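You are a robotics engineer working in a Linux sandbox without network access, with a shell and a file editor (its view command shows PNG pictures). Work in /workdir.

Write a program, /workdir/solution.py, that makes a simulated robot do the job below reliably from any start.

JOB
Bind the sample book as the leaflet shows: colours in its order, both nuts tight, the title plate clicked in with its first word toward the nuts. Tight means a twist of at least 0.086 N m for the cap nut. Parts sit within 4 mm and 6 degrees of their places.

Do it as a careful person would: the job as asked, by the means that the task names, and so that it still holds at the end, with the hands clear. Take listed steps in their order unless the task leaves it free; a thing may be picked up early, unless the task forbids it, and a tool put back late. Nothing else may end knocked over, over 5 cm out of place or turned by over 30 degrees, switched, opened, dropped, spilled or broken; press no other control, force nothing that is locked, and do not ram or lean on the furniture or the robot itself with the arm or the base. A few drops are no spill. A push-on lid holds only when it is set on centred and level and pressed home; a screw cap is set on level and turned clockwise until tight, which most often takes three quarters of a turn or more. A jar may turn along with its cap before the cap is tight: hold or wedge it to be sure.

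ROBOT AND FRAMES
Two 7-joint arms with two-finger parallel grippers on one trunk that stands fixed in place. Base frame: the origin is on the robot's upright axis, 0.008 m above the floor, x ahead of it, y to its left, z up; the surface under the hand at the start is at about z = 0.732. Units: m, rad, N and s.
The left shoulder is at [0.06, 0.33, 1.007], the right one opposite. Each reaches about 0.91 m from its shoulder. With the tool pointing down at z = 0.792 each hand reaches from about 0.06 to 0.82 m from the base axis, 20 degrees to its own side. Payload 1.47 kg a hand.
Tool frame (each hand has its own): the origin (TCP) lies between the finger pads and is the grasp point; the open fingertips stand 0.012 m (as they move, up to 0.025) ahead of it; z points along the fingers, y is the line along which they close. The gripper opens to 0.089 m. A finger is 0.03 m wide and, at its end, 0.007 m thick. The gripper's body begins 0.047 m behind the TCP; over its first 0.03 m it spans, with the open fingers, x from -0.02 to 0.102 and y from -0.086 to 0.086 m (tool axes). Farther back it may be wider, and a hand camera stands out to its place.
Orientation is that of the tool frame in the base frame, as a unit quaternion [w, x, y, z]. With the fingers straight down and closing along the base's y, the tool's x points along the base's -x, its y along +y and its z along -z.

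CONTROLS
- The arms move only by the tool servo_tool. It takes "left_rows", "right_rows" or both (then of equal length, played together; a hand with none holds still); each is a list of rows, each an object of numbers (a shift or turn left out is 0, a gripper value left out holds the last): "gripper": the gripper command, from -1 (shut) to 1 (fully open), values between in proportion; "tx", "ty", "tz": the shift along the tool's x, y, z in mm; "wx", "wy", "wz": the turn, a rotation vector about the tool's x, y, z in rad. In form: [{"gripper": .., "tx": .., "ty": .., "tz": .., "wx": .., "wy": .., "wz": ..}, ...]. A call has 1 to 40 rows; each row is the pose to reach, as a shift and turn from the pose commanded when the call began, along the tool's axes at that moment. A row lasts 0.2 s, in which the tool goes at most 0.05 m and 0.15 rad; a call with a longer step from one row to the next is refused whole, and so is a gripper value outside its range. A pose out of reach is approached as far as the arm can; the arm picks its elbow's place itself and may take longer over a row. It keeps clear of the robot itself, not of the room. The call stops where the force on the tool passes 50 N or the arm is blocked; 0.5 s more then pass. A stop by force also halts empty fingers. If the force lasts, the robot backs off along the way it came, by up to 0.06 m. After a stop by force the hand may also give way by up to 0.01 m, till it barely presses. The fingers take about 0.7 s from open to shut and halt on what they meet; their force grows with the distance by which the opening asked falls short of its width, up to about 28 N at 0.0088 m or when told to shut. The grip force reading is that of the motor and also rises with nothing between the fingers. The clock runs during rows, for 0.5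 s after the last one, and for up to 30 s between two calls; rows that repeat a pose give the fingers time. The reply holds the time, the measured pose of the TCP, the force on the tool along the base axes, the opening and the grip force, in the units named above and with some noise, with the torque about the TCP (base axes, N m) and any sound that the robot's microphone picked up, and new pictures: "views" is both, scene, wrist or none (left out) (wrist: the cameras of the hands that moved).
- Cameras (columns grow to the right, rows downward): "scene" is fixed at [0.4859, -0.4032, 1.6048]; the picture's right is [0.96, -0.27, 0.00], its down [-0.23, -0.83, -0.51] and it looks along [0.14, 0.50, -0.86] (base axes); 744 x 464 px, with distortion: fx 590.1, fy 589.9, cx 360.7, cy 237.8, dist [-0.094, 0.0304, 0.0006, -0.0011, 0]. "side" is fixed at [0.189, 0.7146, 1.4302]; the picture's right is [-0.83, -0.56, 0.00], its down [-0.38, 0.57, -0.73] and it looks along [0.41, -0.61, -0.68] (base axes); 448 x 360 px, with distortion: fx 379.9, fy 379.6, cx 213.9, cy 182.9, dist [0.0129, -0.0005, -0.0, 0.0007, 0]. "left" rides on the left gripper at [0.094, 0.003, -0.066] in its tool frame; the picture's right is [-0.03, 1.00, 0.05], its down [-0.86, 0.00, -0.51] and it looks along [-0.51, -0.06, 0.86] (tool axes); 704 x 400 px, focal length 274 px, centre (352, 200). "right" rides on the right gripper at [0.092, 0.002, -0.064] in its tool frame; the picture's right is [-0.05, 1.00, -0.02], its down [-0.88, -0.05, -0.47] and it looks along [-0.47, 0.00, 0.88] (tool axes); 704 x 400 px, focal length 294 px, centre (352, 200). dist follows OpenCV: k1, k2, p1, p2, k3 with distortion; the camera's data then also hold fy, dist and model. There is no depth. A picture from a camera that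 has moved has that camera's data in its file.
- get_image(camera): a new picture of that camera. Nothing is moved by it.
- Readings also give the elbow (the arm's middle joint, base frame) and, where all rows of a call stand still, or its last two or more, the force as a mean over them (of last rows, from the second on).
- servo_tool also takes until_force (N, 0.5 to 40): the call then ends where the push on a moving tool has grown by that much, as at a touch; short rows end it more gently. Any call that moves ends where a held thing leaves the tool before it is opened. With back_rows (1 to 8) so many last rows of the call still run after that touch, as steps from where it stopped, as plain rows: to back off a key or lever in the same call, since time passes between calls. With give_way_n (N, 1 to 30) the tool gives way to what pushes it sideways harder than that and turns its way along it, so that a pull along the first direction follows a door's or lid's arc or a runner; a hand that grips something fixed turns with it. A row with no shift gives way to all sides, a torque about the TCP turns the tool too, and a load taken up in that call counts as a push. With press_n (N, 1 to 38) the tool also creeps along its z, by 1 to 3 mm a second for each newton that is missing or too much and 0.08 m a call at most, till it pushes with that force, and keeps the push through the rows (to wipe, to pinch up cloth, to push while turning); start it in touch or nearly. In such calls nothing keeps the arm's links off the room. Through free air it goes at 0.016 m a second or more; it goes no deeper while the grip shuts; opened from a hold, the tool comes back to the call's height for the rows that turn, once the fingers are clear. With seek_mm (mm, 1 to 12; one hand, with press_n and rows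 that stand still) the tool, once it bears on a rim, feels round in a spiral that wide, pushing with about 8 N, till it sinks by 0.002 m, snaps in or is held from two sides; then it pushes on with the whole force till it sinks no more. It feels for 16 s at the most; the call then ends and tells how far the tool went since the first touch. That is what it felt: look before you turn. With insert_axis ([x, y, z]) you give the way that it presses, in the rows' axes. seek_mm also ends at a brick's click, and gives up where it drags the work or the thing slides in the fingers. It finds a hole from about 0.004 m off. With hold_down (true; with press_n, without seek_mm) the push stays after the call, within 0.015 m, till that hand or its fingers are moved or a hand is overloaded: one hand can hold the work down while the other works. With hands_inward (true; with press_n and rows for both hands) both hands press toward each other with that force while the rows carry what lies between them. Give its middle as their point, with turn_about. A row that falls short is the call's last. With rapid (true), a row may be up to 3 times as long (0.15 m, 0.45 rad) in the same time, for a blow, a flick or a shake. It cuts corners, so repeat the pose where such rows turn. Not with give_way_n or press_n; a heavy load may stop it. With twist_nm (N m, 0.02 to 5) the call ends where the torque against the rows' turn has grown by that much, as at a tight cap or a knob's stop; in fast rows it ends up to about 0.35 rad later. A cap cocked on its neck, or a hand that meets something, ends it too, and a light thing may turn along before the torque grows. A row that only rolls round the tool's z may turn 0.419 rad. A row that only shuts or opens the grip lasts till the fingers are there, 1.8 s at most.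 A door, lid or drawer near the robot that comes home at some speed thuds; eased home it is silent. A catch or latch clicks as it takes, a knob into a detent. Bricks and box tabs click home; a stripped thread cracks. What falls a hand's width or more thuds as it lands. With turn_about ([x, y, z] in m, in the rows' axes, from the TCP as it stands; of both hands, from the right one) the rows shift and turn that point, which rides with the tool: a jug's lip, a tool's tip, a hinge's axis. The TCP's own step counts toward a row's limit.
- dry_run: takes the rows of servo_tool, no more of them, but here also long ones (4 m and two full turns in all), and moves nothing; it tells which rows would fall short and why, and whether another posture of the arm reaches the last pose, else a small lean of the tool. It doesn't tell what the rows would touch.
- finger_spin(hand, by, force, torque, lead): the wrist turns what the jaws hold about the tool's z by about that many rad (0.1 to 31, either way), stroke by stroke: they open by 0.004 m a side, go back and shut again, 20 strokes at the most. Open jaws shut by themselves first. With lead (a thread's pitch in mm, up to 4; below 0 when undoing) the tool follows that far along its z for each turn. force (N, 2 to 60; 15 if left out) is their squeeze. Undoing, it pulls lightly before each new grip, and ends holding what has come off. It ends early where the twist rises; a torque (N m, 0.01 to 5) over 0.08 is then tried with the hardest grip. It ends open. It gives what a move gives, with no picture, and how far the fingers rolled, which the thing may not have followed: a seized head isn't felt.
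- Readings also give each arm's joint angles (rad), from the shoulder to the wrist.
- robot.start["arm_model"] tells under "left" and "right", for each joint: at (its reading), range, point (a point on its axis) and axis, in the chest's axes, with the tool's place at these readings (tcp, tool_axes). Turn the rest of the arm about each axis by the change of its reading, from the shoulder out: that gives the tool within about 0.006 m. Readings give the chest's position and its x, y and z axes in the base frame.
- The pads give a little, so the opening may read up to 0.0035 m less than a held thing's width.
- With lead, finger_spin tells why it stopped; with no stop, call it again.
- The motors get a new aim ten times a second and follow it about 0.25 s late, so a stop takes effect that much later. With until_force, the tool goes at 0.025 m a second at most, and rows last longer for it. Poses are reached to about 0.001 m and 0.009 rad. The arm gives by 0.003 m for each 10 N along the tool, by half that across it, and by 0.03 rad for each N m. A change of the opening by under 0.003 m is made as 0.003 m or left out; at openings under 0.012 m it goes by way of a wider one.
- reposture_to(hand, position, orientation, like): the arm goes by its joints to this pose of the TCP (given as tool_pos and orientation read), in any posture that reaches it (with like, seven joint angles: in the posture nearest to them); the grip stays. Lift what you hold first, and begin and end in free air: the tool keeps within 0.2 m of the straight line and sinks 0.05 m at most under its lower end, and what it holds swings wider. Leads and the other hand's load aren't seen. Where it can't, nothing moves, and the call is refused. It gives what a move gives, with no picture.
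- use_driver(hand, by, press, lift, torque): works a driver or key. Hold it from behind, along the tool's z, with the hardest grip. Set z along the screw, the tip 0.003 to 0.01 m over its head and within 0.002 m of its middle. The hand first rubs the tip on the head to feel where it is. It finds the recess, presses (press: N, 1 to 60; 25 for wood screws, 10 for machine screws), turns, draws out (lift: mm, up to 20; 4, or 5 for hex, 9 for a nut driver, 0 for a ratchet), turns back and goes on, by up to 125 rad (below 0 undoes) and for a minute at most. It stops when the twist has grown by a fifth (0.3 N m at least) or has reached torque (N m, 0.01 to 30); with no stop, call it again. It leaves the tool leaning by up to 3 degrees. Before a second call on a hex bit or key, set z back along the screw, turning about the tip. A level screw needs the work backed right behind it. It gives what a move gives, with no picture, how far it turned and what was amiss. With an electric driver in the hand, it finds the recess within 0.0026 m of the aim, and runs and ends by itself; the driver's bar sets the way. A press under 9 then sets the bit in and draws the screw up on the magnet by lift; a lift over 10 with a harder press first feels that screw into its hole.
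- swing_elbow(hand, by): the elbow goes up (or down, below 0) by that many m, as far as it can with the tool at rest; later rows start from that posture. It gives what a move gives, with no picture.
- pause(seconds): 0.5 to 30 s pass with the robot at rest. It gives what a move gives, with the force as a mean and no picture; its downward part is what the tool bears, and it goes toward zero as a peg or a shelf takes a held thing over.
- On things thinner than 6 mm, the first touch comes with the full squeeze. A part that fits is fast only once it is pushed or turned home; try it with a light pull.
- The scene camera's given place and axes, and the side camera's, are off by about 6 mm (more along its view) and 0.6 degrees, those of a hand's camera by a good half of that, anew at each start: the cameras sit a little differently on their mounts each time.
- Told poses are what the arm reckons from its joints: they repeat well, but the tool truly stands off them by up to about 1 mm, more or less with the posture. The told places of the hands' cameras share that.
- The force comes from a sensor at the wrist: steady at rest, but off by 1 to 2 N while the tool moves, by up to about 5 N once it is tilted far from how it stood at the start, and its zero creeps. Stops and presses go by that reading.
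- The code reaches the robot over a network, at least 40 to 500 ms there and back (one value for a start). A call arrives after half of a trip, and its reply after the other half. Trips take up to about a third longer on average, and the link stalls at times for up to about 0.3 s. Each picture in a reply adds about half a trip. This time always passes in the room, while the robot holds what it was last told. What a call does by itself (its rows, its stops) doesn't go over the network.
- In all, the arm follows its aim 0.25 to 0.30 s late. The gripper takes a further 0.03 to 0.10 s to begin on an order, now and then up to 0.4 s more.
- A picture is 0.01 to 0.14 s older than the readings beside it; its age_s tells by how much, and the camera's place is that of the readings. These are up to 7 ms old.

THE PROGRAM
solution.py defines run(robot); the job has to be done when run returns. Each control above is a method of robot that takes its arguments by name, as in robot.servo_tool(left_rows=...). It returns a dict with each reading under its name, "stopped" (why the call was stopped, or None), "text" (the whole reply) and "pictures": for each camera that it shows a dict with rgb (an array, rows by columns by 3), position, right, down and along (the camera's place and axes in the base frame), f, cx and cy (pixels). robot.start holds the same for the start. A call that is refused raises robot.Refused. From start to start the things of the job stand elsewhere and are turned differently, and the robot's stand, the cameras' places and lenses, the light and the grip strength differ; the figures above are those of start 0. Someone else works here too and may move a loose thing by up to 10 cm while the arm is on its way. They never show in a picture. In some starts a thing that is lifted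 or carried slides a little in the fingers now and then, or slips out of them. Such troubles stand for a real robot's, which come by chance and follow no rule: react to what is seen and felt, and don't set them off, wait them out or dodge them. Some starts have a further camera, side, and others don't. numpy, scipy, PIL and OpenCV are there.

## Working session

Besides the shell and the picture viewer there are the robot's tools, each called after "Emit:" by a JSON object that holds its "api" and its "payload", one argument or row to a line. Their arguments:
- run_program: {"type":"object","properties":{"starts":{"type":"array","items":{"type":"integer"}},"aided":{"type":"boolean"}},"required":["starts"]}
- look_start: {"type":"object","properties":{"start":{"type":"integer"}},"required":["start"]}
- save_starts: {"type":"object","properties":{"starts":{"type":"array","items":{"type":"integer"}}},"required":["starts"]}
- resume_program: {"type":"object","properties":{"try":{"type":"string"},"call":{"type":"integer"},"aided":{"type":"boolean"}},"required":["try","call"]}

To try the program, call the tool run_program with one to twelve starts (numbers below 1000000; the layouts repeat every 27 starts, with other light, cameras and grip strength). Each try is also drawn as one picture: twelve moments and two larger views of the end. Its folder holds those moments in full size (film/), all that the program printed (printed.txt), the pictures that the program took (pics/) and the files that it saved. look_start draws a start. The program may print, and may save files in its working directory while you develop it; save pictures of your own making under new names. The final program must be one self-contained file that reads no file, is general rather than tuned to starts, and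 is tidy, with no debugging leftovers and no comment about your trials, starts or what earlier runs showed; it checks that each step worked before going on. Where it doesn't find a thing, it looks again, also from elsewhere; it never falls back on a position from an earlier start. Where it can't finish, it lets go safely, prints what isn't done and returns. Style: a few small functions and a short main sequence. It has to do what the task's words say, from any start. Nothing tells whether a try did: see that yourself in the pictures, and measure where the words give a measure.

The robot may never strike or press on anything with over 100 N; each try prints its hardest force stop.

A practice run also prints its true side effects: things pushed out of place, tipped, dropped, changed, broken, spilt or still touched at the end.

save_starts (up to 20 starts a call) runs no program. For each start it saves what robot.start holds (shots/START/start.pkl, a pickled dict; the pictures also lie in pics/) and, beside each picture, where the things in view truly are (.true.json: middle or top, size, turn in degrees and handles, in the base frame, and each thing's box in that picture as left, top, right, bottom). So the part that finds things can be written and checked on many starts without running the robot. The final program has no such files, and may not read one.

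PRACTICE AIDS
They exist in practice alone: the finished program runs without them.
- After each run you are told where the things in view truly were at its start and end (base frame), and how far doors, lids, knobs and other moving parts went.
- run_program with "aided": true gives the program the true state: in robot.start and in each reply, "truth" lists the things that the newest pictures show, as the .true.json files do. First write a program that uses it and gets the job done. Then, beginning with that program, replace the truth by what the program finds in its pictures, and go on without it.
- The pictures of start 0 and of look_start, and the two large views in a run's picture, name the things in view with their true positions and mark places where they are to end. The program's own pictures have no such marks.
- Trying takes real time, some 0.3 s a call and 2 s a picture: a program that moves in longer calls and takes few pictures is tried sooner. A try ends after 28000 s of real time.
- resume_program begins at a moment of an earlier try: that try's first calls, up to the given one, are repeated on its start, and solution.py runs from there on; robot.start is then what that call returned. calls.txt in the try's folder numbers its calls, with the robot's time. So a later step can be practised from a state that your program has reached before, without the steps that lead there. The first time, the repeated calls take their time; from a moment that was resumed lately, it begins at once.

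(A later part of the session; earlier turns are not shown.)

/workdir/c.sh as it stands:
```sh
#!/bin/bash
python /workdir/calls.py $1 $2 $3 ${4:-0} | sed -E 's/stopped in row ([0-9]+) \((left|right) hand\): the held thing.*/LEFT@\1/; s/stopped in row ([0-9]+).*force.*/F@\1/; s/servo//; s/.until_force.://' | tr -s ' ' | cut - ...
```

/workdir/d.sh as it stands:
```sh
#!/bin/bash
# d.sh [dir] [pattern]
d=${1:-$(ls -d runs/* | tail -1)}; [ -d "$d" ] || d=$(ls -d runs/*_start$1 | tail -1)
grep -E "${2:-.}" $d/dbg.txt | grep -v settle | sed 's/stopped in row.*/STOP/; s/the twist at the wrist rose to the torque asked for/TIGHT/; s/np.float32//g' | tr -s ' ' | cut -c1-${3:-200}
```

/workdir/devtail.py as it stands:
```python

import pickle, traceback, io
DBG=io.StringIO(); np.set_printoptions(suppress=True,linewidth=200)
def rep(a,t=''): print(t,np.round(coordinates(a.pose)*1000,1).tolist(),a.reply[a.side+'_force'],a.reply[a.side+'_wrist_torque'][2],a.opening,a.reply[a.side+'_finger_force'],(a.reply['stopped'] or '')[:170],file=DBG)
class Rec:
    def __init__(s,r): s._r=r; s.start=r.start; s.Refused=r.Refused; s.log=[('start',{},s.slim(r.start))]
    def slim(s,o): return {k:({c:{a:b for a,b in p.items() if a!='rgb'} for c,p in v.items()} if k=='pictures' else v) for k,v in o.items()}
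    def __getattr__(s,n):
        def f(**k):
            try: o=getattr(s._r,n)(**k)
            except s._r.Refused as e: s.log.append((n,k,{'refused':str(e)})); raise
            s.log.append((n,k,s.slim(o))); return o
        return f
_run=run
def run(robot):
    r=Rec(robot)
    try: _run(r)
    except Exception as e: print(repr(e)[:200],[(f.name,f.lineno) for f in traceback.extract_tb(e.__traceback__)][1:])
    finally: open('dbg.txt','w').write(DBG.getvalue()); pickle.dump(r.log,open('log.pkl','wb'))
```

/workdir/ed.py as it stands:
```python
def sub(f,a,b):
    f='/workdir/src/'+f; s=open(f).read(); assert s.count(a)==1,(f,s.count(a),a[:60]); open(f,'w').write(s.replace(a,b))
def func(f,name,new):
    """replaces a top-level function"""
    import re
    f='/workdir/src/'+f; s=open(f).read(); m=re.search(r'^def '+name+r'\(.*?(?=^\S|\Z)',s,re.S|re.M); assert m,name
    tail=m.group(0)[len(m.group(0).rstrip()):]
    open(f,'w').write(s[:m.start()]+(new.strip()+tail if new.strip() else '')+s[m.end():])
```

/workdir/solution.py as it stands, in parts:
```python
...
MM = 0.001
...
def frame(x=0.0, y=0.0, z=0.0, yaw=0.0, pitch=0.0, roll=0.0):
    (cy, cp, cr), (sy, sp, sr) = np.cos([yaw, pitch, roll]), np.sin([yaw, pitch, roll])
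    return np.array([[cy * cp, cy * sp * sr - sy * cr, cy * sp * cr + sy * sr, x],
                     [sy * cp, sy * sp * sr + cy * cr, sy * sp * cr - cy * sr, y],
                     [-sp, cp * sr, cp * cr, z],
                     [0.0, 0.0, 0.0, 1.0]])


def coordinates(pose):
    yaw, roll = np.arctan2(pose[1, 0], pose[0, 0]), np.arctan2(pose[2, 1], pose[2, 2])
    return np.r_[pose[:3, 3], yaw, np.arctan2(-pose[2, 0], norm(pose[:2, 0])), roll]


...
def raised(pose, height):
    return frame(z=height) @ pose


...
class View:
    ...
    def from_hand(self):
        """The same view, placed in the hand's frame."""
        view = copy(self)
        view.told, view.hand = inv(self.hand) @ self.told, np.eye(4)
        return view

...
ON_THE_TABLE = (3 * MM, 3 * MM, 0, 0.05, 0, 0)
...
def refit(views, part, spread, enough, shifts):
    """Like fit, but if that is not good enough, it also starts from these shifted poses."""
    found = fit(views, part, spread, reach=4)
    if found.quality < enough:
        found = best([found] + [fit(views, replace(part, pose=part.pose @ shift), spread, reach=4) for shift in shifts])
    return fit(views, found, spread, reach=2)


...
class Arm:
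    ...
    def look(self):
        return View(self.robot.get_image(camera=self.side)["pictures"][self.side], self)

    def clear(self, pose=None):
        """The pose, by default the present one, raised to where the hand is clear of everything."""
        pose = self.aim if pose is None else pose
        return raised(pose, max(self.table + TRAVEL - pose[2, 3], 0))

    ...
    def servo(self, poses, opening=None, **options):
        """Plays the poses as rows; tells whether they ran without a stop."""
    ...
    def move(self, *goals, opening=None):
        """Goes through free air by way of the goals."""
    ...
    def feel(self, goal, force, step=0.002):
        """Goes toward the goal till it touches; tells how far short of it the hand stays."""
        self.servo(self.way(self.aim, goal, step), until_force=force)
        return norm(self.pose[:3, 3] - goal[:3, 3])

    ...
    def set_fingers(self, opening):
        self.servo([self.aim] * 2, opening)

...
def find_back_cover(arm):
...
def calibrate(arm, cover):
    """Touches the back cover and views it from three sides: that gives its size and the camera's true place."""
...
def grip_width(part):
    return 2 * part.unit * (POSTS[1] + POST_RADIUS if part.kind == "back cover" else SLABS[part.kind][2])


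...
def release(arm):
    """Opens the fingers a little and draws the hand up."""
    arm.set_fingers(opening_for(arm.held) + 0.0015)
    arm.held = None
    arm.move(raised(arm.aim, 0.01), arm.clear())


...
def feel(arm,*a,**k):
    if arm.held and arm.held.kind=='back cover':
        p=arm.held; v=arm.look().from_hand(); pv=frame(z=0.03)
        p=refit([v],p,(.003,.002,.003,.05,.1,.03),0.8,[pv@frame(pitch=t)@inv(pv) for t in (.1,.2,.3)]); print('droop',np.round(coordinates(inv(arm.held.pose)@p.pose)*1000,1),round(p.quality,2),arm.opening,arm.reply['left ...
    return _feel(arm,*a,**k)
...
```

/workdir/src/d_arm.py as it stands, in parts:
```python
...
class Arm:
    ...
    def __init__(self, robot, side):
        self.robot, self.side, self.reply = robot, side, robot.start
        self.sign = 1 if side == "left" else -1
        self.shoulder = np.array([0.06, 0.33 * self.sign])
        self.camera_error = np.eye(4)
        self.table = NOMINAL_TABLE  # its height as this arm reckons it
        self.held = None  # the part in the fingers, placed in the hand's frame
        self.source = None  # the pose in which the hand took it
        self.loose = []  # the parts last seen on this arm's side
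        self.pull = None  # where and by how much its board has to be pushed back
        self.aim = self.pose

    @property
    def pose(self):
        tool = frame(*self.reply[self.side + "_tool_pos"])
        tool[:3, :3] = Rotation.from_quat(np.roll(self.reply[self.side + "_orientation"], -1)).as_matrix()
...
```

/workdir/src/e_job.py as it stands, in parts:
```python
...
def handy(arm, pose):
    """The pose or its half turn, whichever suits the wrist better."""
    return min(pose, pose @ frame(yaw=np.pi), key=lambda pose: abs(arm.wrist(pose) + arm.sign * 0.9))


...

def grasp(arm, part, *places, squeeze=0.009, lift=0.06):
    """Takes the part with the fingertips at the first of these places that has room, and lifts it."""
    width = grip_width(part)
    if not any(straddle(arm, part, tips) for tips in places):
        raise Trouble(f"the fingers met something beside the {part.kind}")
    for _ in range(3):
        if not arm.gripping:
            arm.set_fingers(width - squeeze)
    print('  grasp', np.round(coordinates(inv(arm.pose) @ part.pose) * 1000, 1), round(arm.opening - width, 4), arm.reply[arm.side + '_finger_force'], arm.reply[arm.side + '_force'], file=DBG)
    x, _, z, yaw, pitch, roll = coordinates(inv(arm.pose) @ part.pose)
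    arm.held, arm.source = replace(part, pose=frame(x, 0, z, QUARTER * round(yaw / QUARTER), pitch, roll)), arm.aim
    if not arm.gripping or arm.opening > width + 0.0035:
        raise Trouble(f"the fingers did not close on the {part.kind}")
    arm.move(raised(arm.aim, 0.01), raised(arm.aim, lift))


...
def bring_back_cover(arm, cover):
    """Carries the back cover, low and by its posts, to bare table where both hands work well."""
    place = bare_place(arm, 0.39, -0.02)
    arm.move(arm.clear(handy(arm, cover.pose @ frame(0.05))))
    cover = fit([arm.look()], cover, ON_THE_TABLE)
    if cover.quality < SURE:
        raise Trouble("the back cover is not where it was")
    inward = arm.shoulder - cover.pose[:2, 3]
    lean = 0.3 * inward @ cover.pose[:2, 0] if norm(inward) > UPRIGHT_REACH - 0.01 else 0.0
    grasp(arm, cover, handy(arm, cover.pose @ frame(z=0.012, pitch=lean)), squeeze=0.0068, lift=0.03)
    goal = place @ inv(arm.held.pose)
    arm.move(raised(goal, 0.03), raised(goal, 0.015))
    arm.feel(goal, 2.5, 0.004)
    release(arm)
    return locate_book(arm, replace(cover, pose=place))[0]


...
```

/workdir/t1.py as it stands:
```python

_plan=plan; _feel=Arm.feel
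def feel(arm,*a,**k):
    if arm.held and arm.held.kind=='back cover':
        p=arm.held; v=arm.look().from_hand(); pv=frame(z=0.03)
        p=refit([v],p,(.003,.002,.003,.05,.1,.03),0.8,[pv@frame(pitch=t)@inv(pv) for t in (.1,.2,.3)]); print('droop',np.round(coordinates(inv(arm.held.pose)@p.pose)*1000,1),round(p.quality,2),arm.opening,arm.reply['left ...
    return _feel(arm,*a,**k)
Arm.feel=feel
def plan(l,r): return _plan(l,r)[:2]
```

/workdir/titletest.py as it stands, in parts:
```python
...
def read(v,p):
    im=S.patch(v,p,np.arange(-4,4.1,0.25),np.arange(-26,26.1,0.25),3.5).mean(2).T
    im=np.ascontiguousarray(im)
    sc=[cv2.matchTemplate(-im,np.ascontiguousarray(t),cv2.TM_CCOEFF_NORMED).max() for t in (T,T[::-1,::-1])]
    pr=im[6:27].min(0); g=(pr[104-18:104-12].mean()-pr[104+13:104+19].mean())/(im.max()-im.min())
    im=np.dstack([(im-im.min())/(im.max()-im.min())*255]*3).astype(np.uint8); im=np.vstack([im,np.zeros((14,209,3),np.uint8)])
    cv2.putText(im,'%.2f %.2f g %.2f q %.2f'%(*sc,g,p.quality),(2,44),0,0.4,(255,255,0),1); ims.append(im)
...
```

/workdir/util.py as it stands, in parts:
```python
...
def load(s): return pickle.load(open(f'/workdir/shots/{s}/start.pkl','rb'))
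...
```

```bash
cd /workdir && for s in 117 112; do ./d.sh runs/041_start$s; done; cat calls.py
```

```text
== reading the leaflet 0.0 1
leaflet 0.86
== back cover 13.7 8
calib left 0.7397 [ -0.9 1.2 -10.3 8.2 4.4 1.2] 0.9661 0.9 [0.592 0.1653 0.7397]
 grasp [ 1.1 -0.2 -35. 3140. 5.6 2.2] -0.0077 19.7 [-0.5, -0.1, 1.5]
!! back cover: the left arm fell short (STOP
droop [ -0.3 0. -2.7 -2.1 -78. -13.7] 0.22 0.032 1.8
== back cover 71.7 38
calib left 0.7397 [ -0.9 1.6 -10.3 6.3 4.4 1.4] 0.9667 0.9 [0.5925 0.1654 0.7397]
 grasp [ -0.2 0.4 -36.3 3141.4 1.9 0.7] -0.0065 3.3 [-0.3, -0.2, 0.6]
droop [-2.1 -0.3 1. 2.6 92.2 -5.4] 0.24 0.0308 2.8
 book 2 [ 390.1 -20.3 739.7 1447.3] 0.85
== reading the leaflet 0.0 1
leaflet 0.87
== back cover 14.5 8
calib left 0.7504 [-1. -2.4 2.8 6. -1.6 0.4] 1.0407 0.89 [0.6709 0.0227 0.7504]
 grasp [ -0.2 -0.1 -35.3 0.8 0.4 -4.5] -0.0058 7.3 [0.1, -0.1, 0.3]
!! back cover: the left arm fell short (STOP
droop [ -9.2 0.1 2.6 9.2 307.8 13. ] 0.24 0.0344 1.9
== back cover 89.8 42
calib left 0.7507 [-0.9 -2.4 2.7 4. -1.3 -0.2] 1.04 0.89 [0.67 0.0227 0.7507]
 grasp [ -0.2 -0. -35.1 0.8 1.1 -1.7] -0.0058 2.2 [-0.1, -0.2, -0.2]
droop [ -4.1 0. 1.7 22.1 117.1 8.3] 0.56 0.0348 1.8
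 book 2 [ 390.1 -18.7 750.7 1492.1] 0.88
import sys,pickle,glob,numpy as np
d=sorted(glob.glob(f'/workdir/runs/*_start{sys.argv[1]}'))[-1] if sys.argv[1].isdigit() else sys.argv[1]
L=pickle.load(open(d+'/log.pkl','rb')); a=int(sys.argv[2]); b=int(sys.argv[3]) if len(sys.argv)>3 else None
for i,(n,k,o) in list(enumerate(L))[a:b]:
    h=k.get('hand') or k.get('camera') or ('left' if 'left_rows' in k else 'right')
    if 'refused' in o: print(i,n,o); continue
    if h+'_tool_pos' not in o: print(i,n,h); continue
    tail=o['text'].split('chest axes')[1].split('\n',1)[1:] if 'chest axes' in o['text'] else ''
    print(i,n[:5],h[0],o['time_s'],len(k.get(h+'_rows',[])),{a:b for a,b in k.items() if 'rows' not in a and a not in('hand','like','orientation','position')} or '',o[h+'_tool_pos'],o[h+'_force'],o[h+'_width'],o[h+'_finger_force'],(o['stopped'] or '')[:60],' '.join(tail).replace('\n',' ')[:int(sys.argv[4]) if len(sys.argv)>4 else 0])
```

```bash
cd /workdir && ./c.sh runs/041_start117 25 38; echo; ./c.sh runs/041_start117 56 70; echo; for d in runs/040_start11[0-6] runs/040_start11[89] runs/040_start120 runs/040_start133 runs/041_start42 runs/041_start133; do echo -n "$d: "; grep -m1 grasp $d/dbg.txt | tr -s ' '; done; python - <<'E'
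import pickle
L=pickle.load(open('/workdir/runs/041_start117/log.pkl','rb'))
for n,k,o in L:
    if o.get('stopped') and 'held' in o['stopped']: print(o['stopped']); break
E
```

```text
25 get_image left
26 l 55.5 9 [0.5925, 0.1655, 0.8533] [-0.3, 0.0, 0.2] 0.0888 0.2 
27 get_image left
28 l 58.3 8 [0.6282, 0.1996, 0.7896] [-0.2, -0.1, 0.1] 0.0452 0.1 
29 l 60.1 6 { 2.5} [0.6284, 0.1997, 0.7744] [-0.1, -0.1, 0.3] 0.0452 0.0 
30 l 61.3 2 [0.6283, 0.1996, 0.7747] [-0.5, -0.1, 1.5] 0.03 19.7 
31 l 62.2 4 [0.6283, 0.2001, 0.7949] [-0.3, 0.2, -0.4] 0.032 3.1 LEFT@2
32 l 64.2 7 [0.629, 0.2004, 0.801] [0.0, 0.1, 0.0] 0.032 1.8 
33 get_image left
34 l 66.4 7 { 2.5} [0.6289, 0.2002, 0.7812] [0.0, 0.0, -0.1] 0.032 2.4 F@7
35 l 67.6 2 [0.6289, 0.2002, 0.7812] [-0.1, 0.0, 0.1] 0.0464 0.1 
36 l 69.2 5 [0.6288, 0.1999, 0.855] [-0.2, -0.1, 0.0] 0.0464 0.0 
37 l 71.7 9 [0.5499, 0.2995, 0.9199] [-0.1, -0.2, 0.1] 0.0464 0.1 

56 l 108.4 9 [0.5936, 0.1662, 0.8541] [-0.1, -0.2, 0.1] 0.0888 0.0 
57 get_image left
58 l 111.2 8 [0.6301, 0.2004, 0.7907] [-0.2, -0.1, 0.3] 0.0448 0.1 
59 l 113.0 6 { 2.5} [0.6303, 0.2004, 0.7756] [-0.3, -0.2, 0.2] 0.0448 0.0 
60 l 114.9 2 [0.6303, 0.2004, 0.776] [-0.3, -0.2, 0.6] 0.0312 3.3 
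61 l 116.3 4 [0.6295, 0.2007, 0.8055] [-0.3, -0.2, -0.2] 0.0308 2.7 
62 l 123.1 31 [0.39, -0.0195, 0.7907] [-0.2, -0.4, 0.1] 0.0308 2.8 
63 get_image left
64 l 124.8 4 { 2.5} [0.3901, -0.0202, 0.7761] [0.0, -0.1, 1.3] 0.0308 2.1 
65 l 126.0 2 [0.3899, -0.02, 0.7759] [-0.3, -0.3, 0.2] 0.0468 0.1 
66 l 127.6 5 [0.3901, -0.0199, 0.8545] [-0.3, -0.2, 0.3] 0.0468 0.0 
67 l 133.2 25 [0.4601, 0.0204, 0.8541] [-0.3, -0.1, 0.1] 0.0468 0.1 
68 get_image left
69 l 135.1 6 [0.345, 0.0208, 0.8542] [-0.1, -0.2, 0.3] 0.0468 0.0 

runs/040_start110:  grasp [ -0.5 0.1 -36.2 -1.3 3.9 4.5] -0.0076 3.7 [0.1, 0.3, 0.2]
runs/040_start111:  grasp [ 0.6 -0.8 -36.4 0.3 -4.2 -1.6] -0.0073 3.8 [0.0, -0.2, 0.7]
runs/040_start112:  grasp [ -0.3 -0.4 -34.9 2.4 0.8 -8.9] -0.0078 6.2 [0.0, -0.1, 0.1]
runs/040_start113:  grasp [ -0.6 0.3 -36.8 -3141.3 1.6 -2.3] -0.0073 3.6 [-0.5, -0.3, 1.3]
runs/040_start114:  grasp [ 0.2 -0.2 -36.5 6.1 2. -0.3] -0.0078 3.3 [-0.2, 0.1, 1.0]
runs/040_start115:  grasp [ -0.4 -0.8 -36.4 2. -3.6 -2.7] -0.007 3.8 [-0.5, 0.0, 1.4]
runs/040_start116:  grasp [ 0.1 -0.3 -36.8 3140.8 1.7 3.6] -0.0069 4.1 [-0.1, 0.4, 1.4]
runs/040_start118:  grasp [ 2.6 -0.4 -35.9 3.8 -214.8 -1.7] -0.0084 4.3 [-1.0, -0.1, 0.2]
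runs/040_start119:  grasp [ 0.3 -0.2 -36.6 -3139.6 2.8 -0.3] -0.0071 3.7 [0.0, 0.3, 1.7]
runs/040_start120:  grasp [ -0.1 -0.5 -36.3 -3141.3 1.9 -0.6] -0.0077 3.2 [0.2, -0.1, 1.3]
runs/040_start133:  grasp [ 2.7 0.5 -36.6 0.6 -219.9 0.2] -0.0075 3.6 [-0.6, 0.2, 2.4]
runs/041_start42:  grasp [ -0.1 0.2 -36.4 -1.8 -3. -2.6] -0.0066 2.9 [-0.3, 0.2, 0.6]
runs/041_start133:  grasp [ 2.4 0.4 -36.3 -2. -214.3 -2.2] -0.0056 2.8 [-0.5, -0.1, 0.7]
stopped in row 2 (left hand): the held thing left the tool; the commanded pose is now the measured one
```

```bash
cd /workdir && python - <<'E'
from ed import sub
f='src/e_job.py'
sub(f,'def grasp(arm, part, *places, squeeze=0.009, lift=0.06):','def grasp(arm, part, *places, squeezes=(0.009,), lift=0.06):')
sub(f,'''    for _ in range(3):
        if not arm.gripping:
            arm.set_fingers(width - squeeze)
''','''    for squeeze in squeezes:
        arm.set_fingers(width - squeeze)
    for _ in range(2):
        if not arm.gripping:
            arm.set_fingers(width - squeezes[-1])
''')
sub(f,'''    grasp(arm, cover, handy(arm, cover.pose @ frame(z=0.012, pitch=lean)), squeeze=0.0068, lift=0.03)
    goal = place @ inv(arm.held.pose)
    arm.move(raised(goal, 0.03), raised(goal, 0.015))
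''','''    grasp(arm, cover, handy(arm, cover.pose @ frame(z=0.012, pitch=lean)), squeezes=(0.003, 0.007, 0.007), lift=0.055)
    goal = place @ inv(arm.held.pose)
    arm.move(raised(goal, 0.055), raised(goal, 0.02))
''')
E
cat src/*.py t1.py devtail.py > solution.py; python -c "import ast;ast.parse(open('/workdir/solution.py').read())"
```

```text
Traceback (most recent call last):
  File "<stdin>", line 3, in <module>
  File "/workdir/ed.py", line 2, in sub
    f='/workdir/src/'+f; s=open(f).read(); assert s.count(a)==1,(f,s.count(a),a[:60]); open(f,'w').write(s.replace(a,b))
                           ~~~~^^^
FileNotFoundError: [Errno 2] No such file or directory: '/workdir/src/src/e_job.py'
```

Emit:
{"api": "run_program", "payload": {
  "starts": [117,112,90,9]
}}

```text
start 117: the program ran to its end; ended at 139 s after 71 calls; force stops 0; side effects: none; picture: runs/042_start117/film.png
truly, at the start (base frame, m): back cover middle [0.592, 0.166, 0.764], turned -137.0 degrees; green sample leaf middle [0.757, 0.35, 0.76], turned 98.0 degrees; spacer middle [0.668, 0.025, 0.757], turned 96.0 degrees; red sample leaf middle [0.61, 0.506, 0.76], turned 91.0 degrees; spacer middle [0.745, -0.145, 0.757], turned 87.0 degrees; blue sample leaf middle [0.607, 0.358, 0.76], turned 87.0 degrees; spacer middle [0.667, -0.079, 0.757], turned 61.0 degrees; yellow sample leaf middle [0.689, 0.506, 0.76], turned -95.0 degrees; spacer middle [0.664, -0.141, 0.757], turned 83.0 degrees; purple sample leaf middle [0.53, 0.51, 0.76], turned -85.0 degrees; spacer middle [0.75, 0.027, 0.757], turned 105.0 degrees; orange sample leaf middle [0.528, 0.353, 0.76], turned 87.0 degrees; spacer middle [0.756, -0.032, 0.757], turned -84.0 degrees; black sample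 leaf middle [0.685, 0.355, 0.76], turned 98.0 degrees; spacer middle [0.752, -0.085, 0.757], turned -106.0 degrees; front cover middle [0.769, 0.509, 0.76], turned -105.0 degrees
truly, at the end (base frame, m): back cover middle [0.391, 0.033, 0.764], turned 90.0 degrees; green sample leaf middle [0.757, 0.35, 0.76], turned 98.0 degrees; spacer middle [0.668, 0.025, 0.757], turned 96.0 degrees; red sample leaf middle [0.61, 0.506, 0.76], turned 91.0 degrees; spacer middle [0.745, -0.145, 0.757], turned 87.0 degrees; blue sample leaf middle [0.607, 0.358, 0.76], turned 87.0 degrees; spacer middle [0.667, -0.079, 0.757], turned 61.0 degrees; yellow sample leaf middle [0.689, 0.506, 0.76], turned -95.0 degrees; spacer middle [0.664, -0.141, 0.757], turned 83.0 degrees; purple sample leaf middle [0.53, 0.51, 0.76], turned -85.0 degrees; spacer middle [0.75, 0.027, 0.757], turned 105.0 degrees; orange sample leaf middle [0.528, 0.353, 0.76], turned 87.0 degrees; spacer middle [0.756, -0.032, 0.757], turned -84.0 degrees; black sample leaf middle [0.685, 0.355, 0.76], turned 98.0 degrees; spacer middle [0.752, -0.085, 0.757], turned -106.0 degrees; front cover middle [0.769, 0.509, 0.76], turned -105.0 degrees
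back cover: the left arm fell short (stopped in row 2 (left hand): the held thing left the tool; the commanded pose is now the measured one)
The book is bound.

start 112: the program ran to its end; ended at 167 s after 80 calls; force stops 0; side effects: none; picture: runs/042_start112/film.png
truly, at the start (base frame, m): back cover middle [0.671, 0.022, 0.777], turned 63.0 degrees; green sample leaf middle [0.813, 0.2, 0.77], turned 89.0 degrees; spacer middle [0.707, -0.115, 0.768], turned 74.0 degrees; red sample leaf middle [0.614, 0.384, 0.77], turned 86.0 degrees; spacer middle [0.743, -0.29, 0.768], turned -90.0 degrees; blue sample leaf middle [0.743, 0.206, 0.77], turned 85.0 degrees; spacer middle [0.676, -0.218, 0.768], turned -127.0 degrees; yellow sample leaf middle [0.672, 0.21, 0.77], turned -97.0 degrees; spacer middle [0.663, -0.266, 0.768], turned -108.0 degrees; purple sample leaf middle [0.685, 0.379, 0.77], turned 87.0 degrees; spacer middle [0.789, -0.141, 0.768], turned 71.0 degrees; orange sample leaf middle [0.757, 0.372, 0.77], turned 85.0 degrees; spacer middle [0.779, -0.194, 0.768], turned 36.0 degrees; black sample leaf middle [0.825, 0.363, 0.77], turned -94.0 degrees; spacer middle [0.757, -0.247, 0.768], turned 66.0 degrees; front cover middle [0.602, 0.214, 0.771], turned 84.0 degrees
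truly, at the end (base frame, m): back cover middle [0.394, 0.036, 0.777], turned 86.0 degrees; green sample leaf middle [0.813, 0.2, 0.77], turned 89.0 degrees; spacer middle [0.707, -0.115, 0.768], turned 74.0 degrees; red sample leaf middle [0.614, 0.384, 0.77], turned 86.0 degrees; spacer middle [0.743, -0.29, 0.768], turned -90.0 degrees; blue sample leaf middle [0.743, 0.206, 0.77], turned 85.0 degrees; spacer middle [0.676, -0.218, 0.768], turned -127.0 degrees; yellow sample leaf middle [0.672, 0.21, 0.77], turned -97.0 degrees; spacer middle [0.663, -0.266, 0.768], turned -108.0 degrees; purple sample leaf middle [0.685, 0.379, 0.77], turned 87.0 degrees; spacer middle [0.789, -0.141, 0.768], turned 71.0 degrees; orange sample leaf middle [0.757, 0.372, 0.77], turned 85.0 degrees; spacer middle [0.779, -0.194, 0.768], turned 36.0 degrees; black sample leaf middle [0.825, 0.363, 0.77], turned -94.0 degrees; spacer middle [0.757, -0.247, 0.768], turned 66.0 degrees; front cover middle [0.602, 0.214, 0.771], turned 84.0 degrees
back cover: the left arm fell short (stopped in row 7 (left hand): the held thing left the tool; the commanded pose is now the measured one)
The book is bound.

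start 90: the program ran to its end; ended at 145 s after 72 calls; force stops 0; side effects: none; picture: runs/042_start90/film.png
truly, at the start (base frame, m): back cover middle [0.592, 0.166, 0.764], turned -137.0 degrees; green sample leaf middle [0.757, 0.35, 0.76], turned 98.0 degrees; spacer middle [0.668, 0.025, 0.757], turned 96.0 degrees; red sample leaf middle [0.61, 0.506, 0.76], turned 91.0 degrees; spacer middle [0.745, -0.145, 0.757], turned 87.0 degrees; blue sample leaf middle [0.607, 0.358, 0.76], turned 87.0 degrees; spacer middle [0.667, -0.079, 0.757], turned 61.0 degrees; yellow sample leaf middle [0.689, 0.506, 0.76], turned -95.0 degrees; spacer middle [0.664, -0.141, 0.757], turned 83.0 degrees; purple sample leaf middle [0.53, 0.51, 0.76], turned -85.0 degrees; spacer middle [0.75, 0.027, 0.757], turned 105.0 degrees; orange sample leaf middle [0.528, 0.353, 0.76], turned 87.0 degrees; spacer middle [0.756, -0.032, 0.757], turned -84.0 degrees; black sample leaf middle [0.685, 0.355, 0.76], turned 98.0 degrees; spacer middle [0.752, -0.085, 0.757], turned -106.0 degrees; front cover middle [0.769, 0.509, 0.76], turned -105.0 degrees
truly, at the end (base frame, m): back cover middle [0.394, 0.029, 0.764], turned 85.0 degrees; green sample leaf middle [0.757, 0.35, 0.76], turned 98.0 degrees; spacer middle [0.672, -0.002, 0.757], turned 104.0 degrees; red sample leaf middle [0.61, 0.506, 0.76], turned 91.0 degrees; spacer middle [0.773, -0.16, 0.757], turned 96.0 degrees; blue sample leaf middle [0.607, 0.358, 0.76], turned 87.0 degrees; spacer middle [0.686, -0.105, 0.757], turned 69.0 degrees; yellow sample leaf middle [0.689, 0.506, 0.76], turned -95.0 degrees; spacer middle [0.692, -0.167, 0.757], turned 91.0 degrees; purple sample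 leaf middle [0.53, 0.51, 0.76], turned -85.0 degrees; spacer middle [0.753, 0.011, 0.757], turned 114.0 degrees; orange sample leaf middle [0.528, 0.353, 0.76], turned 87.0 degrees; spacer middle [0.767, -0.047, 0.757], turned -75.0 degrees; black sample leaf middle [0.685, 0.355, 0.76], turned 98.0 degrees; spacer middle [0.772, -0.099, 0.757], turned -98.0 degrees; front cover middle [0.769, 0.509, 0.76], turned -105.0 degrees
back cover: the left arm fell short (stopped in row 11 (left hand): the held thing left the tool; the commanded pose is now the measured one)
The book is bound.

start 9: the program ran to its end; ended at 140 s after 72 calls; force stops 0; side effects: none; picture: runs/042_start9/film.png
truly, at the start (base frame, m): back cover middle [0.592, 0.166, 0.764], turned -137.0 degrees; green sample leaf middle [0.757, 0.35, 0.76], turned 98.0 degrees; spacer middle [0.668, 0.025, 0.757], turned 96.0 degrees; red sample leaf middle [0.611, 0.506, 0.76], turned 91.0 degrees; spacer middle [0.745, -0.146, 0.757], turned 87.0 degrees; blue sample leaf middle [0.608, 0.358, 0.76], turned 87.0 degrees; spacer middle [0.667, -0.08, 0.757], turned 61.0 degrees; yellow sample leaf middle [0.689, 0.506, 0.76], turned -95.0 degrees; spacer middle [0.664, -0.141, 0.757], turned 83.0 degrees; purple sample leaf middle [0.53, 0.51, 0.76], turned -85.0 degrees; spacer middle [0.75, 0.027, 0.757], turned 105.0 degrees; orange sample leaf middle [0.528, 0.353, 0.76], turned 86.0 degrees; spacer middle [0.756, -0.033, 0.757], turned -84.0 degrees; black sample leaf middle [0.685, 0.354, 0.76], turned 98.0 degrees; spacer middle [0.752, -0.086, 0.757], turned -106.0 degrees; front cover middle [0.769, 0.509, 0.76], turned -105.0 degrees
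truly, at the end (base frame, m): back cover middle [0.392, 0.031, 0.764], turned 87.0 degrees; green sample leaf middle [0.757, 0.35, 0.76], turned 98.0 degrees; spacer middle [0.672, -0.001, 0.757], turned 104.0 degrees; red sample leaf middle [0.611, 0.506, 0.76], turned 91.0 degrees; spacer middle [0.772, -0.159, 0.757], turned 95.0 degrees; blue sample leaf middle [0.608, 0.358, 0.76], turned 87.0 degrees; spacer middle [0.686, -0.104, 0.757], turned 69.0 degrees; yellow sample leaf middle [0.689, 0.506, 0.76], turned -95.0 degrees; spacer middle [0.691, -0.166, 0.757], turned 90.0 degrees; purple sample leaf middle [0.53, 0.51, 0.76], turned -85.0 degrees; spacer middle [0.753, 0.012, 0.757], turned 113.0 degrees; orange sample leaf middle [0.528, 0.353, 0.76], turned 86.0 degrees; spacer middle [0.767, -0.046, 0.757], turned -75.0 degrees; black sample leaf middle [0.685, 0.354, 0.76], turned 98.0 degrees; spacer middle [0.771, -0.099, 0.757], turned -98.0 degrees; front cover middle [0.769, 0.509, 0.76], turned -105.0 degrees
back cover: the left arm fell short (stopped in row 11 (left hand): the held thing left the tool; the commanded pose is now the measured one)
The book is bound.
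```

```bash
cd /workdir && ./c.sh runs/042_start90 29 38; ./d.sh runs/042_start90 "droop|grasp"; python - <<'E'
from ed import sub
f='e_job.py'
sub(f,'def grasp(arm, part, *places, squeeze=0.009, lift=0.06):','def grasp(arm, part, *places, squeezes=(0.009,), lift=0.06):')
sub(f,'''    for _ in range(3):
        if not arm.gripping:
            arm.set_fingers(width - squeeze)
''','''    for squeeze in squeezes:
        arm.set_fingers(width - squeeze)
    for _ in range(2):
        if not arm.gripping:
            arm.set_fingers(width - squeezes[-1])
''')
sub(f,'''    grasp(arm, cover, handy(arm, cover.pose @ frame(z=0.012, pitch=lean)), squeeze=0.0068, lift=0.03)
    goal = place @ inv(arm.held.pose)
    arm.move(raised(goal, 0.03), raised(goal, 0.015))
''','''    grasp(arm, cover, handy(arm, cover.pose @ frame(z=0.012, pitch=lean)), squeezes=(0.003, 0.007, 0.007), lift=0.055)
    goal = place @ inv(arm.held.pose)
    arm.move(raised(goal, 0.055), raised(goal, 0.02))
''')
E
cat src/*.py t1.py devtail.py > solution.py; python -c "import ast;ast.parse(open('/workdir/solution.py').read())"; grep -c squeezes solution.py
```

```text
29 l 61.0 6 { 2.5} [0.629, 0.2019, 0.7751] [-0.1, 0.4, -0.2] 0.0456 0.1 
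30 l 62.2 2 [0.629, 0.2021, 0.7759] [-0.2, 0.2, 0.1] 0.0316 2.4 
31 l 63.6 4 [0.6285, 0.2021, 0.8057] [0.0, 0.3, -0.5] 0.0316 1.5 
32 l 66.2 31 [0.5397, 0.1193, 0.8064] [-0.1, 0.6, -0.8] 0.032 3.1 LEFT@11
33 l 70.2 17 [0.6291, 0.2026, 0.8004] [0.0, 0.3, -0.4] 0.0316 1.4 
34 get_image left
35 l 72.7 7 { 2.5} [0.6296, 0.2026, 0.7762] [0.5, 0.2, 0.1] 0.0316 2.1 F@7
36 l 73.9 2 [0.6296, 0.2026, 0.7762] [0.3, 0.3, -0.3] 0.0464 0.1 
37 l 75.5 5 [0.6293, 0.2025, 0.8549] [0.0, 0.2, -0.4] 0.0464 0.1 
 grasp [ 0.4 -0.3 -36.4 3137.1 -2.2 5.6] -0.0062 2.4 [-0.2, 0.2, 0.1]
droop [ -3.6 -1.8 1.4 17.8 102.9 -6.3] 0.2 0.0316 1.4
 grasp [ -0.4 0.1 -36.4 3139. 0.6 -1.9] -0.006 1.8 [-0.2, 0.3, 1.0]
droop [ 0.3 0.5 3. 7.8 96.3 15.3] 0.29 0.0312 1.6
4
```

```bash
cd /workdir && cat > t4.py <<'E'

def probe(bench, arm):
    cover = calibrate(arm, find_back_cover(arm))
    for z, sq in ((0.012,(0.003,0.007,0.007)),(0.012,(0.004,0.008,0.008)),(0.012,(0.002,0.0055,0.009,0.009)),(0.012,(0.003,0.0065,0.010,0.010)),(0.005,(0.004,0.008,0.008)),(0.025,(0.004,0.008,0.008))):
        arm.move(arm.clear(handy(arm, cover.pose @ frame(0.05))))
        cover = refit([arm.look()], cover, ON_THE_TABLE, 0.8, [frame(x*MM,y*MM) for x in (-5,0,5) for y in (-5,0,5)])
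        print('try', z, sq, round(cover.quality,2), file=DBG)
        try:
            grasp(arm, cover, handy(arm, cover.pose @ frame(z=z)), squeezes=sq, lift=0.03)
            arm.servo([arm.aim]*20)
            p=arm.held; v=arm.look().from_hand(); pv=frame(z=0.03)
            p=refit([v],p,(.003,.002,.003,.05,.1,.03),0.8,[pv@frame(pitch=t)@inv(pv) for t in (.1,.2,.3)]); print('droop',np.round(coordinates(inv(arm.held.pose)@p.pose)*1000,1),round(p.quality,2),round(arm.opening-grip_width(cover),4),arm.reply['left_finger_force'],file=DBG)
        except Trouble as t: print('!!',t,arm.opening-grip_width(cover),arm.reply['left_finger_force'],file=DBG)
        arm.feel(arm.source, 2.5, 0.004); release(arm)
_plan=plan
def plan(l,r): return _plan(l,r)[:1]+[('probe',probe,l)]
E
cat src/*.py t4.py devtail.py > solution.py
```

```text
(no output)
```

Emit:
{"api": "run_program", "payload": {
  "starts": [90,112]
}}

```text
start 90: the program ran to its end; ended at 178 s after 104 calls; force stops 0; side effects: none; picture: runs/043_start90/film.png
truly, at the start (base frame, m): back cover middle [0.592, 0.166, 0.764], turned -137.0 degrees; green sample leaf middle [0.757, 0.35, 0.76], turned 98.0 degrees; spacer middle [0.668, 0.025, 0.757], turned 96.0 degrees; red sample leaf middle [0.61, 0.506, 0.76], turned 91.0 degrees; spacer middle [0.745, -0.145, 0.757], turned 87.0 degrees; blue sample leaf middle [0.607, 0.358, 0.76], turned 87.0 degrees; spacer middle [0.667, -0.079, 0.757], turned 61.0 degrees; yellow sample leaf middle [0.689, 0.506, 0.76], turned -95.0 degrees; spacer middle [0.664, -0.141, 0.757], turned 83.0 degrees; purple sample leaf middle [0.53, 0.51, 0.76], turned -85.0 degrees; spacer middle [0.75, 0.027, 0.757], turned 105.0 degrees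; orange sample leaf middle [0.528, 0.353, 0.76], turned 87.0 degrees; spacer middle [0.756, -0.032, 0.757], turned -84.0 degrees; black sample leaf middle [0.685, 0.355, 0.76], turned 98.0 degrees; spacer middle [0.752, -0.085, 0.757], turned -106.0 degrees; front cover middle [0.769, 0.509, 0.76], turned -105.0 degrees
truly, at the end (base frame, m): back cover middle [0.591, 0.167, 0.764], turned -136.0 degrees; green sample leaf middle [0.757, 0.35, 0.76], turned 98.0 degrees; spacer middle [0.668, 0.025, 0.757], turned 96.0 degrees; red sample leaf middle [0.61, 0.506, 0.76], turned 91.0 degrees; spacer middle [0.745, -0.145, 0.757], turned 87.0 degrees; blue sample leaf middle [0.607, 0.358, 0.76], turned 87.0 degrees; spacer middle [0.667, -0.079, 0.757], turned 61.0 degrees; yellow sample leaf middle [0.689, 0.506, 0.76], turned -95.0 degrees; spacer middle [0.664, -0.141, 0.757], turned 83.0 degrees; purple sample leaf middle [0.53, 0.51, 0.76], turned -85.0 degrees; spacer middle [0.75, 0.027, 0.757], turned 105.0 degrees; orange sample leaf middle [0.528, 0.353, 0.76], turned 87.0 degrees; spacer middle [0.756, -0.032, 0.757], turned -84.0 degrees; black sample leaf middle [0.685, 0.355, 0.76], turned 98.0 degrees; spacer middle [0.752, -0.085, 0.757], turned -106.0 degrees; front cover middle [0.769, 0.509, 0.76], turned -105.0 degrees
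The book is bound.

start 112: the program ran to its end; ended at 183 s after 104 calls; force stops 0; side effects: none; picture: runs/043_start112/film.png
truly, at the start (base frame, m): back cover middle [0.671, 0.022, 0.777], turned 63.0 degrees; green sample leaf middle [0.813, 0.2, 0.77], turned 89.0 degrees; spacer middle [0.707, -0.115, 0.768], turned 74.0 degrees; red sample leaf middle [0.614, 0.384, 0.77], turned 86.0 degrees; spacer middle [0.743, -0.29, 0.768], turned -90.0 degrees; blue sample leaf middle [0.743, 0.206, 0.77], turned 85.0 degrees; spacer middle [0.676, -0.218, 0.768], turned -127.0 degrees; yellow sample leaf middle [0.672, 0.21, 0.77], turned -97.0 degrees; spacer middle [0.663, -0.266, 0.768], turned -108.0 degrees; purple sample leaf middle [0.685, 0.379, 0.77], turned 87.0 degrees; spacer middle [0.789, -0.141, 0.768], turned 71.0 degrees; orange sample leaf middle [0.757, 0.372, 0.77], turned 85.0 degrees; spacer middle [0.779, -0.194, 0.768], turned 36.0 degrees; black sample leaf middle [0.825, 0.363, 0.77], turned -94.0 degrees; spacer middle [0.757, -0.247, 0.768], turned 66.0 degrees; front cover middle [0.602, 0.214, 0.771], turned 84.0 degrees
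truly, at the end (base frame, m): back cover middle [0.67, 0.021, 0.777], turned 62.0 degrees; green sample leaf middle [0.813, 0.2, 0.77], turned 89.0 degrees; spacer middle [0.707, -0.115, 0.768], turned 74.0 degrees; red sample leaf middle [0.614, 0.384, 0.77], turned 86.0 degrees; spacer middle [0.743, -0.29, 0.768], turned -90.0 degrees; blue sample leaf middle [0.743, 0.206, 0.77], turned 85.0 degrees; spacer middle [0.676, -0.218, 0.768], turned -127.0 degrees; yellow sample leaf middle [0.672, 0.21, 0.77], turned -97.0 degrees; spacer middle [0.663, -0.266, 0.768], turned -108.0 degrees; purple sample leaf middle [0.685, 0.379, 0.77], turned 87.0 degrees; spacer middle [0.789, -0.141, 0.768], turned 71.0 degrees; orange sample leaf middle [0.757, 0.372, 0.77], turned 85.0 degrees; spacer middle [0.779, -0.194, 0.768], turned 36.0 degrees; black sample leaf middle [0.825, 0.363, 0.77], turned -94.0 degrees; spacer middle [0.757, -0.247, 0.768], turned 66.0 degrees; front cover middle [0.602, 0.214, 0.771], turned 84.0 degrees
The book is bound.
```

```bash
cd /workdir && for s in 90 112; do ./d.sh runs/043_start$s "try|droop|grasp|!!"; done; python - <<'E'
import pickle
L=pickle.load(open('/workdir/runs/043_start90/log.pkl','rb'))
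print([i for i,(n,k,o) in enumerate(L) if n=='get_image'])
E
```

```text
try 0.012 (0.003, 0.007, 0.007) 0.96
 grasp [ 0.1 -0.4 -36.2 -3140.8 0.7 -1.9] -0.0061 2.2 [0.0, 0.3, 0.3]
droop [ -4.8 1.5 0. -18.5 120.5 9.3] 0.17 -0.0061 1.8
try 0.012 (0.004, 0.008, 0.008) 0.87
 grasp [ -0.2 -0.1 -37.1 -3138.3 -0.8 1.9] -0.0077 3.0 [0.1, 0.2, 0.4]
droop [ -3.8 -0.1 0.9 11.6 196.3 -8.6] 0.23 -0.0077 2.9
try 0.012 (0.002, 0.0055, 0.009, 0.009) 0.87
 grasp [ -0.2 -0.1 -36.5 3140.6 -0.4 -4.5] -0.0077 2.6 [0.2, 0.7, 0.2]
droop [ -7.3 -0.2 1.7 1.6 339.5 1.5] 0.16 -0.0077 2.6
try 0.012 (0.003, 0.0065, 0.01, 0.01) 0.87
 grasp [ -0. -0.1 -36.8 -3139.5 2.9 3.4] -0.0085 3.5 [-0.3, 0.4, 2.5]
droop [ -9.9 -0.5 0.5 4. 244.7 -2.8] 0.14 -0.0085 3.1
try 0.005 (0.004, 0.008, 0.008) 0.87
 grasp [ 0.1 0.2 -29.5 3138.4 -1.9 -0.8] -0.0073 3.3 [0.2, 0.2, 0.4]
droop [ -2.9 2.1 -1.1 -18.2 83.4 9.8] 0.28 -0.0073 2.7
try 0.025 (0.004, 0.008, 0.008) 0.87
 grasp [ -0. -0.2 -49.4 -3140.7 -1.9 -0.8] -0.0073 2.5 [0.2, 0.2, 0.8]
droop [ -6. 0.4 2.5 3.3 339.5 9.4] 0.34 -0.0073 2.8
try 0.012 (0.003, 0.007, 0.007) 0.92
 grasp [ 0.1 -0.1 -36.5 3.8 -1.1 1.7] -0.0087 3.2 [-0.4, 0.2, 1.1]
droop [ -9.1 0.6 1. 23.9 398.2 25.7] 0.55 -0.0087 2.8
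try 0.012 (0.004, 0.008, 0.008) 0.92
 grasp [ 0.5 0.4 -35.9 4.4 1.1 -1.7] -0.0071 6.1 [0.0, 0.0, 0.0]
!! the left arm fell short (STOP
try 0.012 (0.002, 0.0055, 0.009, 0.009) 0.93
 grasp [ -0.8 -0.6 -36.9 -3. -0.7 -2.7] -0.0107 4.6 [0.3, -0.1, 1.6]
droop [ -8.2 -1.1 1.8 -7. 317.9 6.7] 0.47 -0.0107 4.2
try 0.012 (0.003, 0.0065, 0.01, 0.01) 0.93
 grasp [ 0.1 -0.8 -35.7 -1.6 -0.3 -7.2] -0.0067 9.3 [-0.3, 0.0, 0.3]
droop [ -0.1 -0.1 0.7 -16.2 -39.4 -2.5] 0.61 -0.0091 3.0
try 0.005 (0.004, 0.008, 0.008) 0.92
 grasp [ -0. 0.1 -28.8 0.5 1.7 1. ] -0.0039 9.9 [0.0, 0.0, 0.0]
!! the left arm fell short (STOP
try 0.025 (0.004, 0.008, 0.008) 0.92
 grasp [ 0.1 0.5 -49.1 1.4 -1. 1.7] -0.0083 2.9 [-0.1, -0.1, 0.1]
droop [ -9.3 0.1 3.7 -19.7 349.6 -25.1] 0.53 -0.0083 3.1
[4, 9, 11, 13, 15, 17, 19, 25, 33, 38, 46, 51, 60, 65, 74, 79, 87, 92, 100]
```

```bash
cd /workdir && python - <<'E'
from ed import sub
f='e_job.py'
sub(f,'''    grasp(arm, cover, handy(arm, cover.pose @ frame(z=0.012, pitch=lean)), squeezes=(0.003, 0.007, 0.007), lift=0.055)
    goal = place @ inv(arm.held.pose)
    arm.move(raised(goal, 0.055), raised(goal, 0.02))
''','''    grasp(arm, cover, handy(arm, cover.pose @ frame(z=0.0043 + 0.015 * abs(lean), pitch=lean)), squeezes=(0.004, 0.008, 0.008))
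    goal = place @ inv(arm.held.pose)
    arm.move(raised(goal, 0.06), raised(goal, 0.02))
''')
sub(f,'squeezes=(0.009,), lift=0.06):','squeezes=(0.009,)):')
sub(f,'raised(arm.aim, lift))','raised(arm.aim, 0.06))')
sub(f,'"""Carries the back cover, low and by its posts,','"""Carries the back cover by its posts')
sub('d_arm.py','''                self.aim = self.pose
                return False
''','''                self.aim = self.pose
                only_eased = "left the tool" in self.reply["stopped"] and self.gripping
                reached = first + np.argmin([norm(pose - self.aim) for pose in chunk])
                return only_eased and self.servo(poses[reached:], **options)
''')
E
cat src/*.py t1.py devtail.py > solution.py; grep -n "Carries the back" solution.py
```

```text
914:    """Carries the back cover by its posts to bare table where both hands work well."""
```

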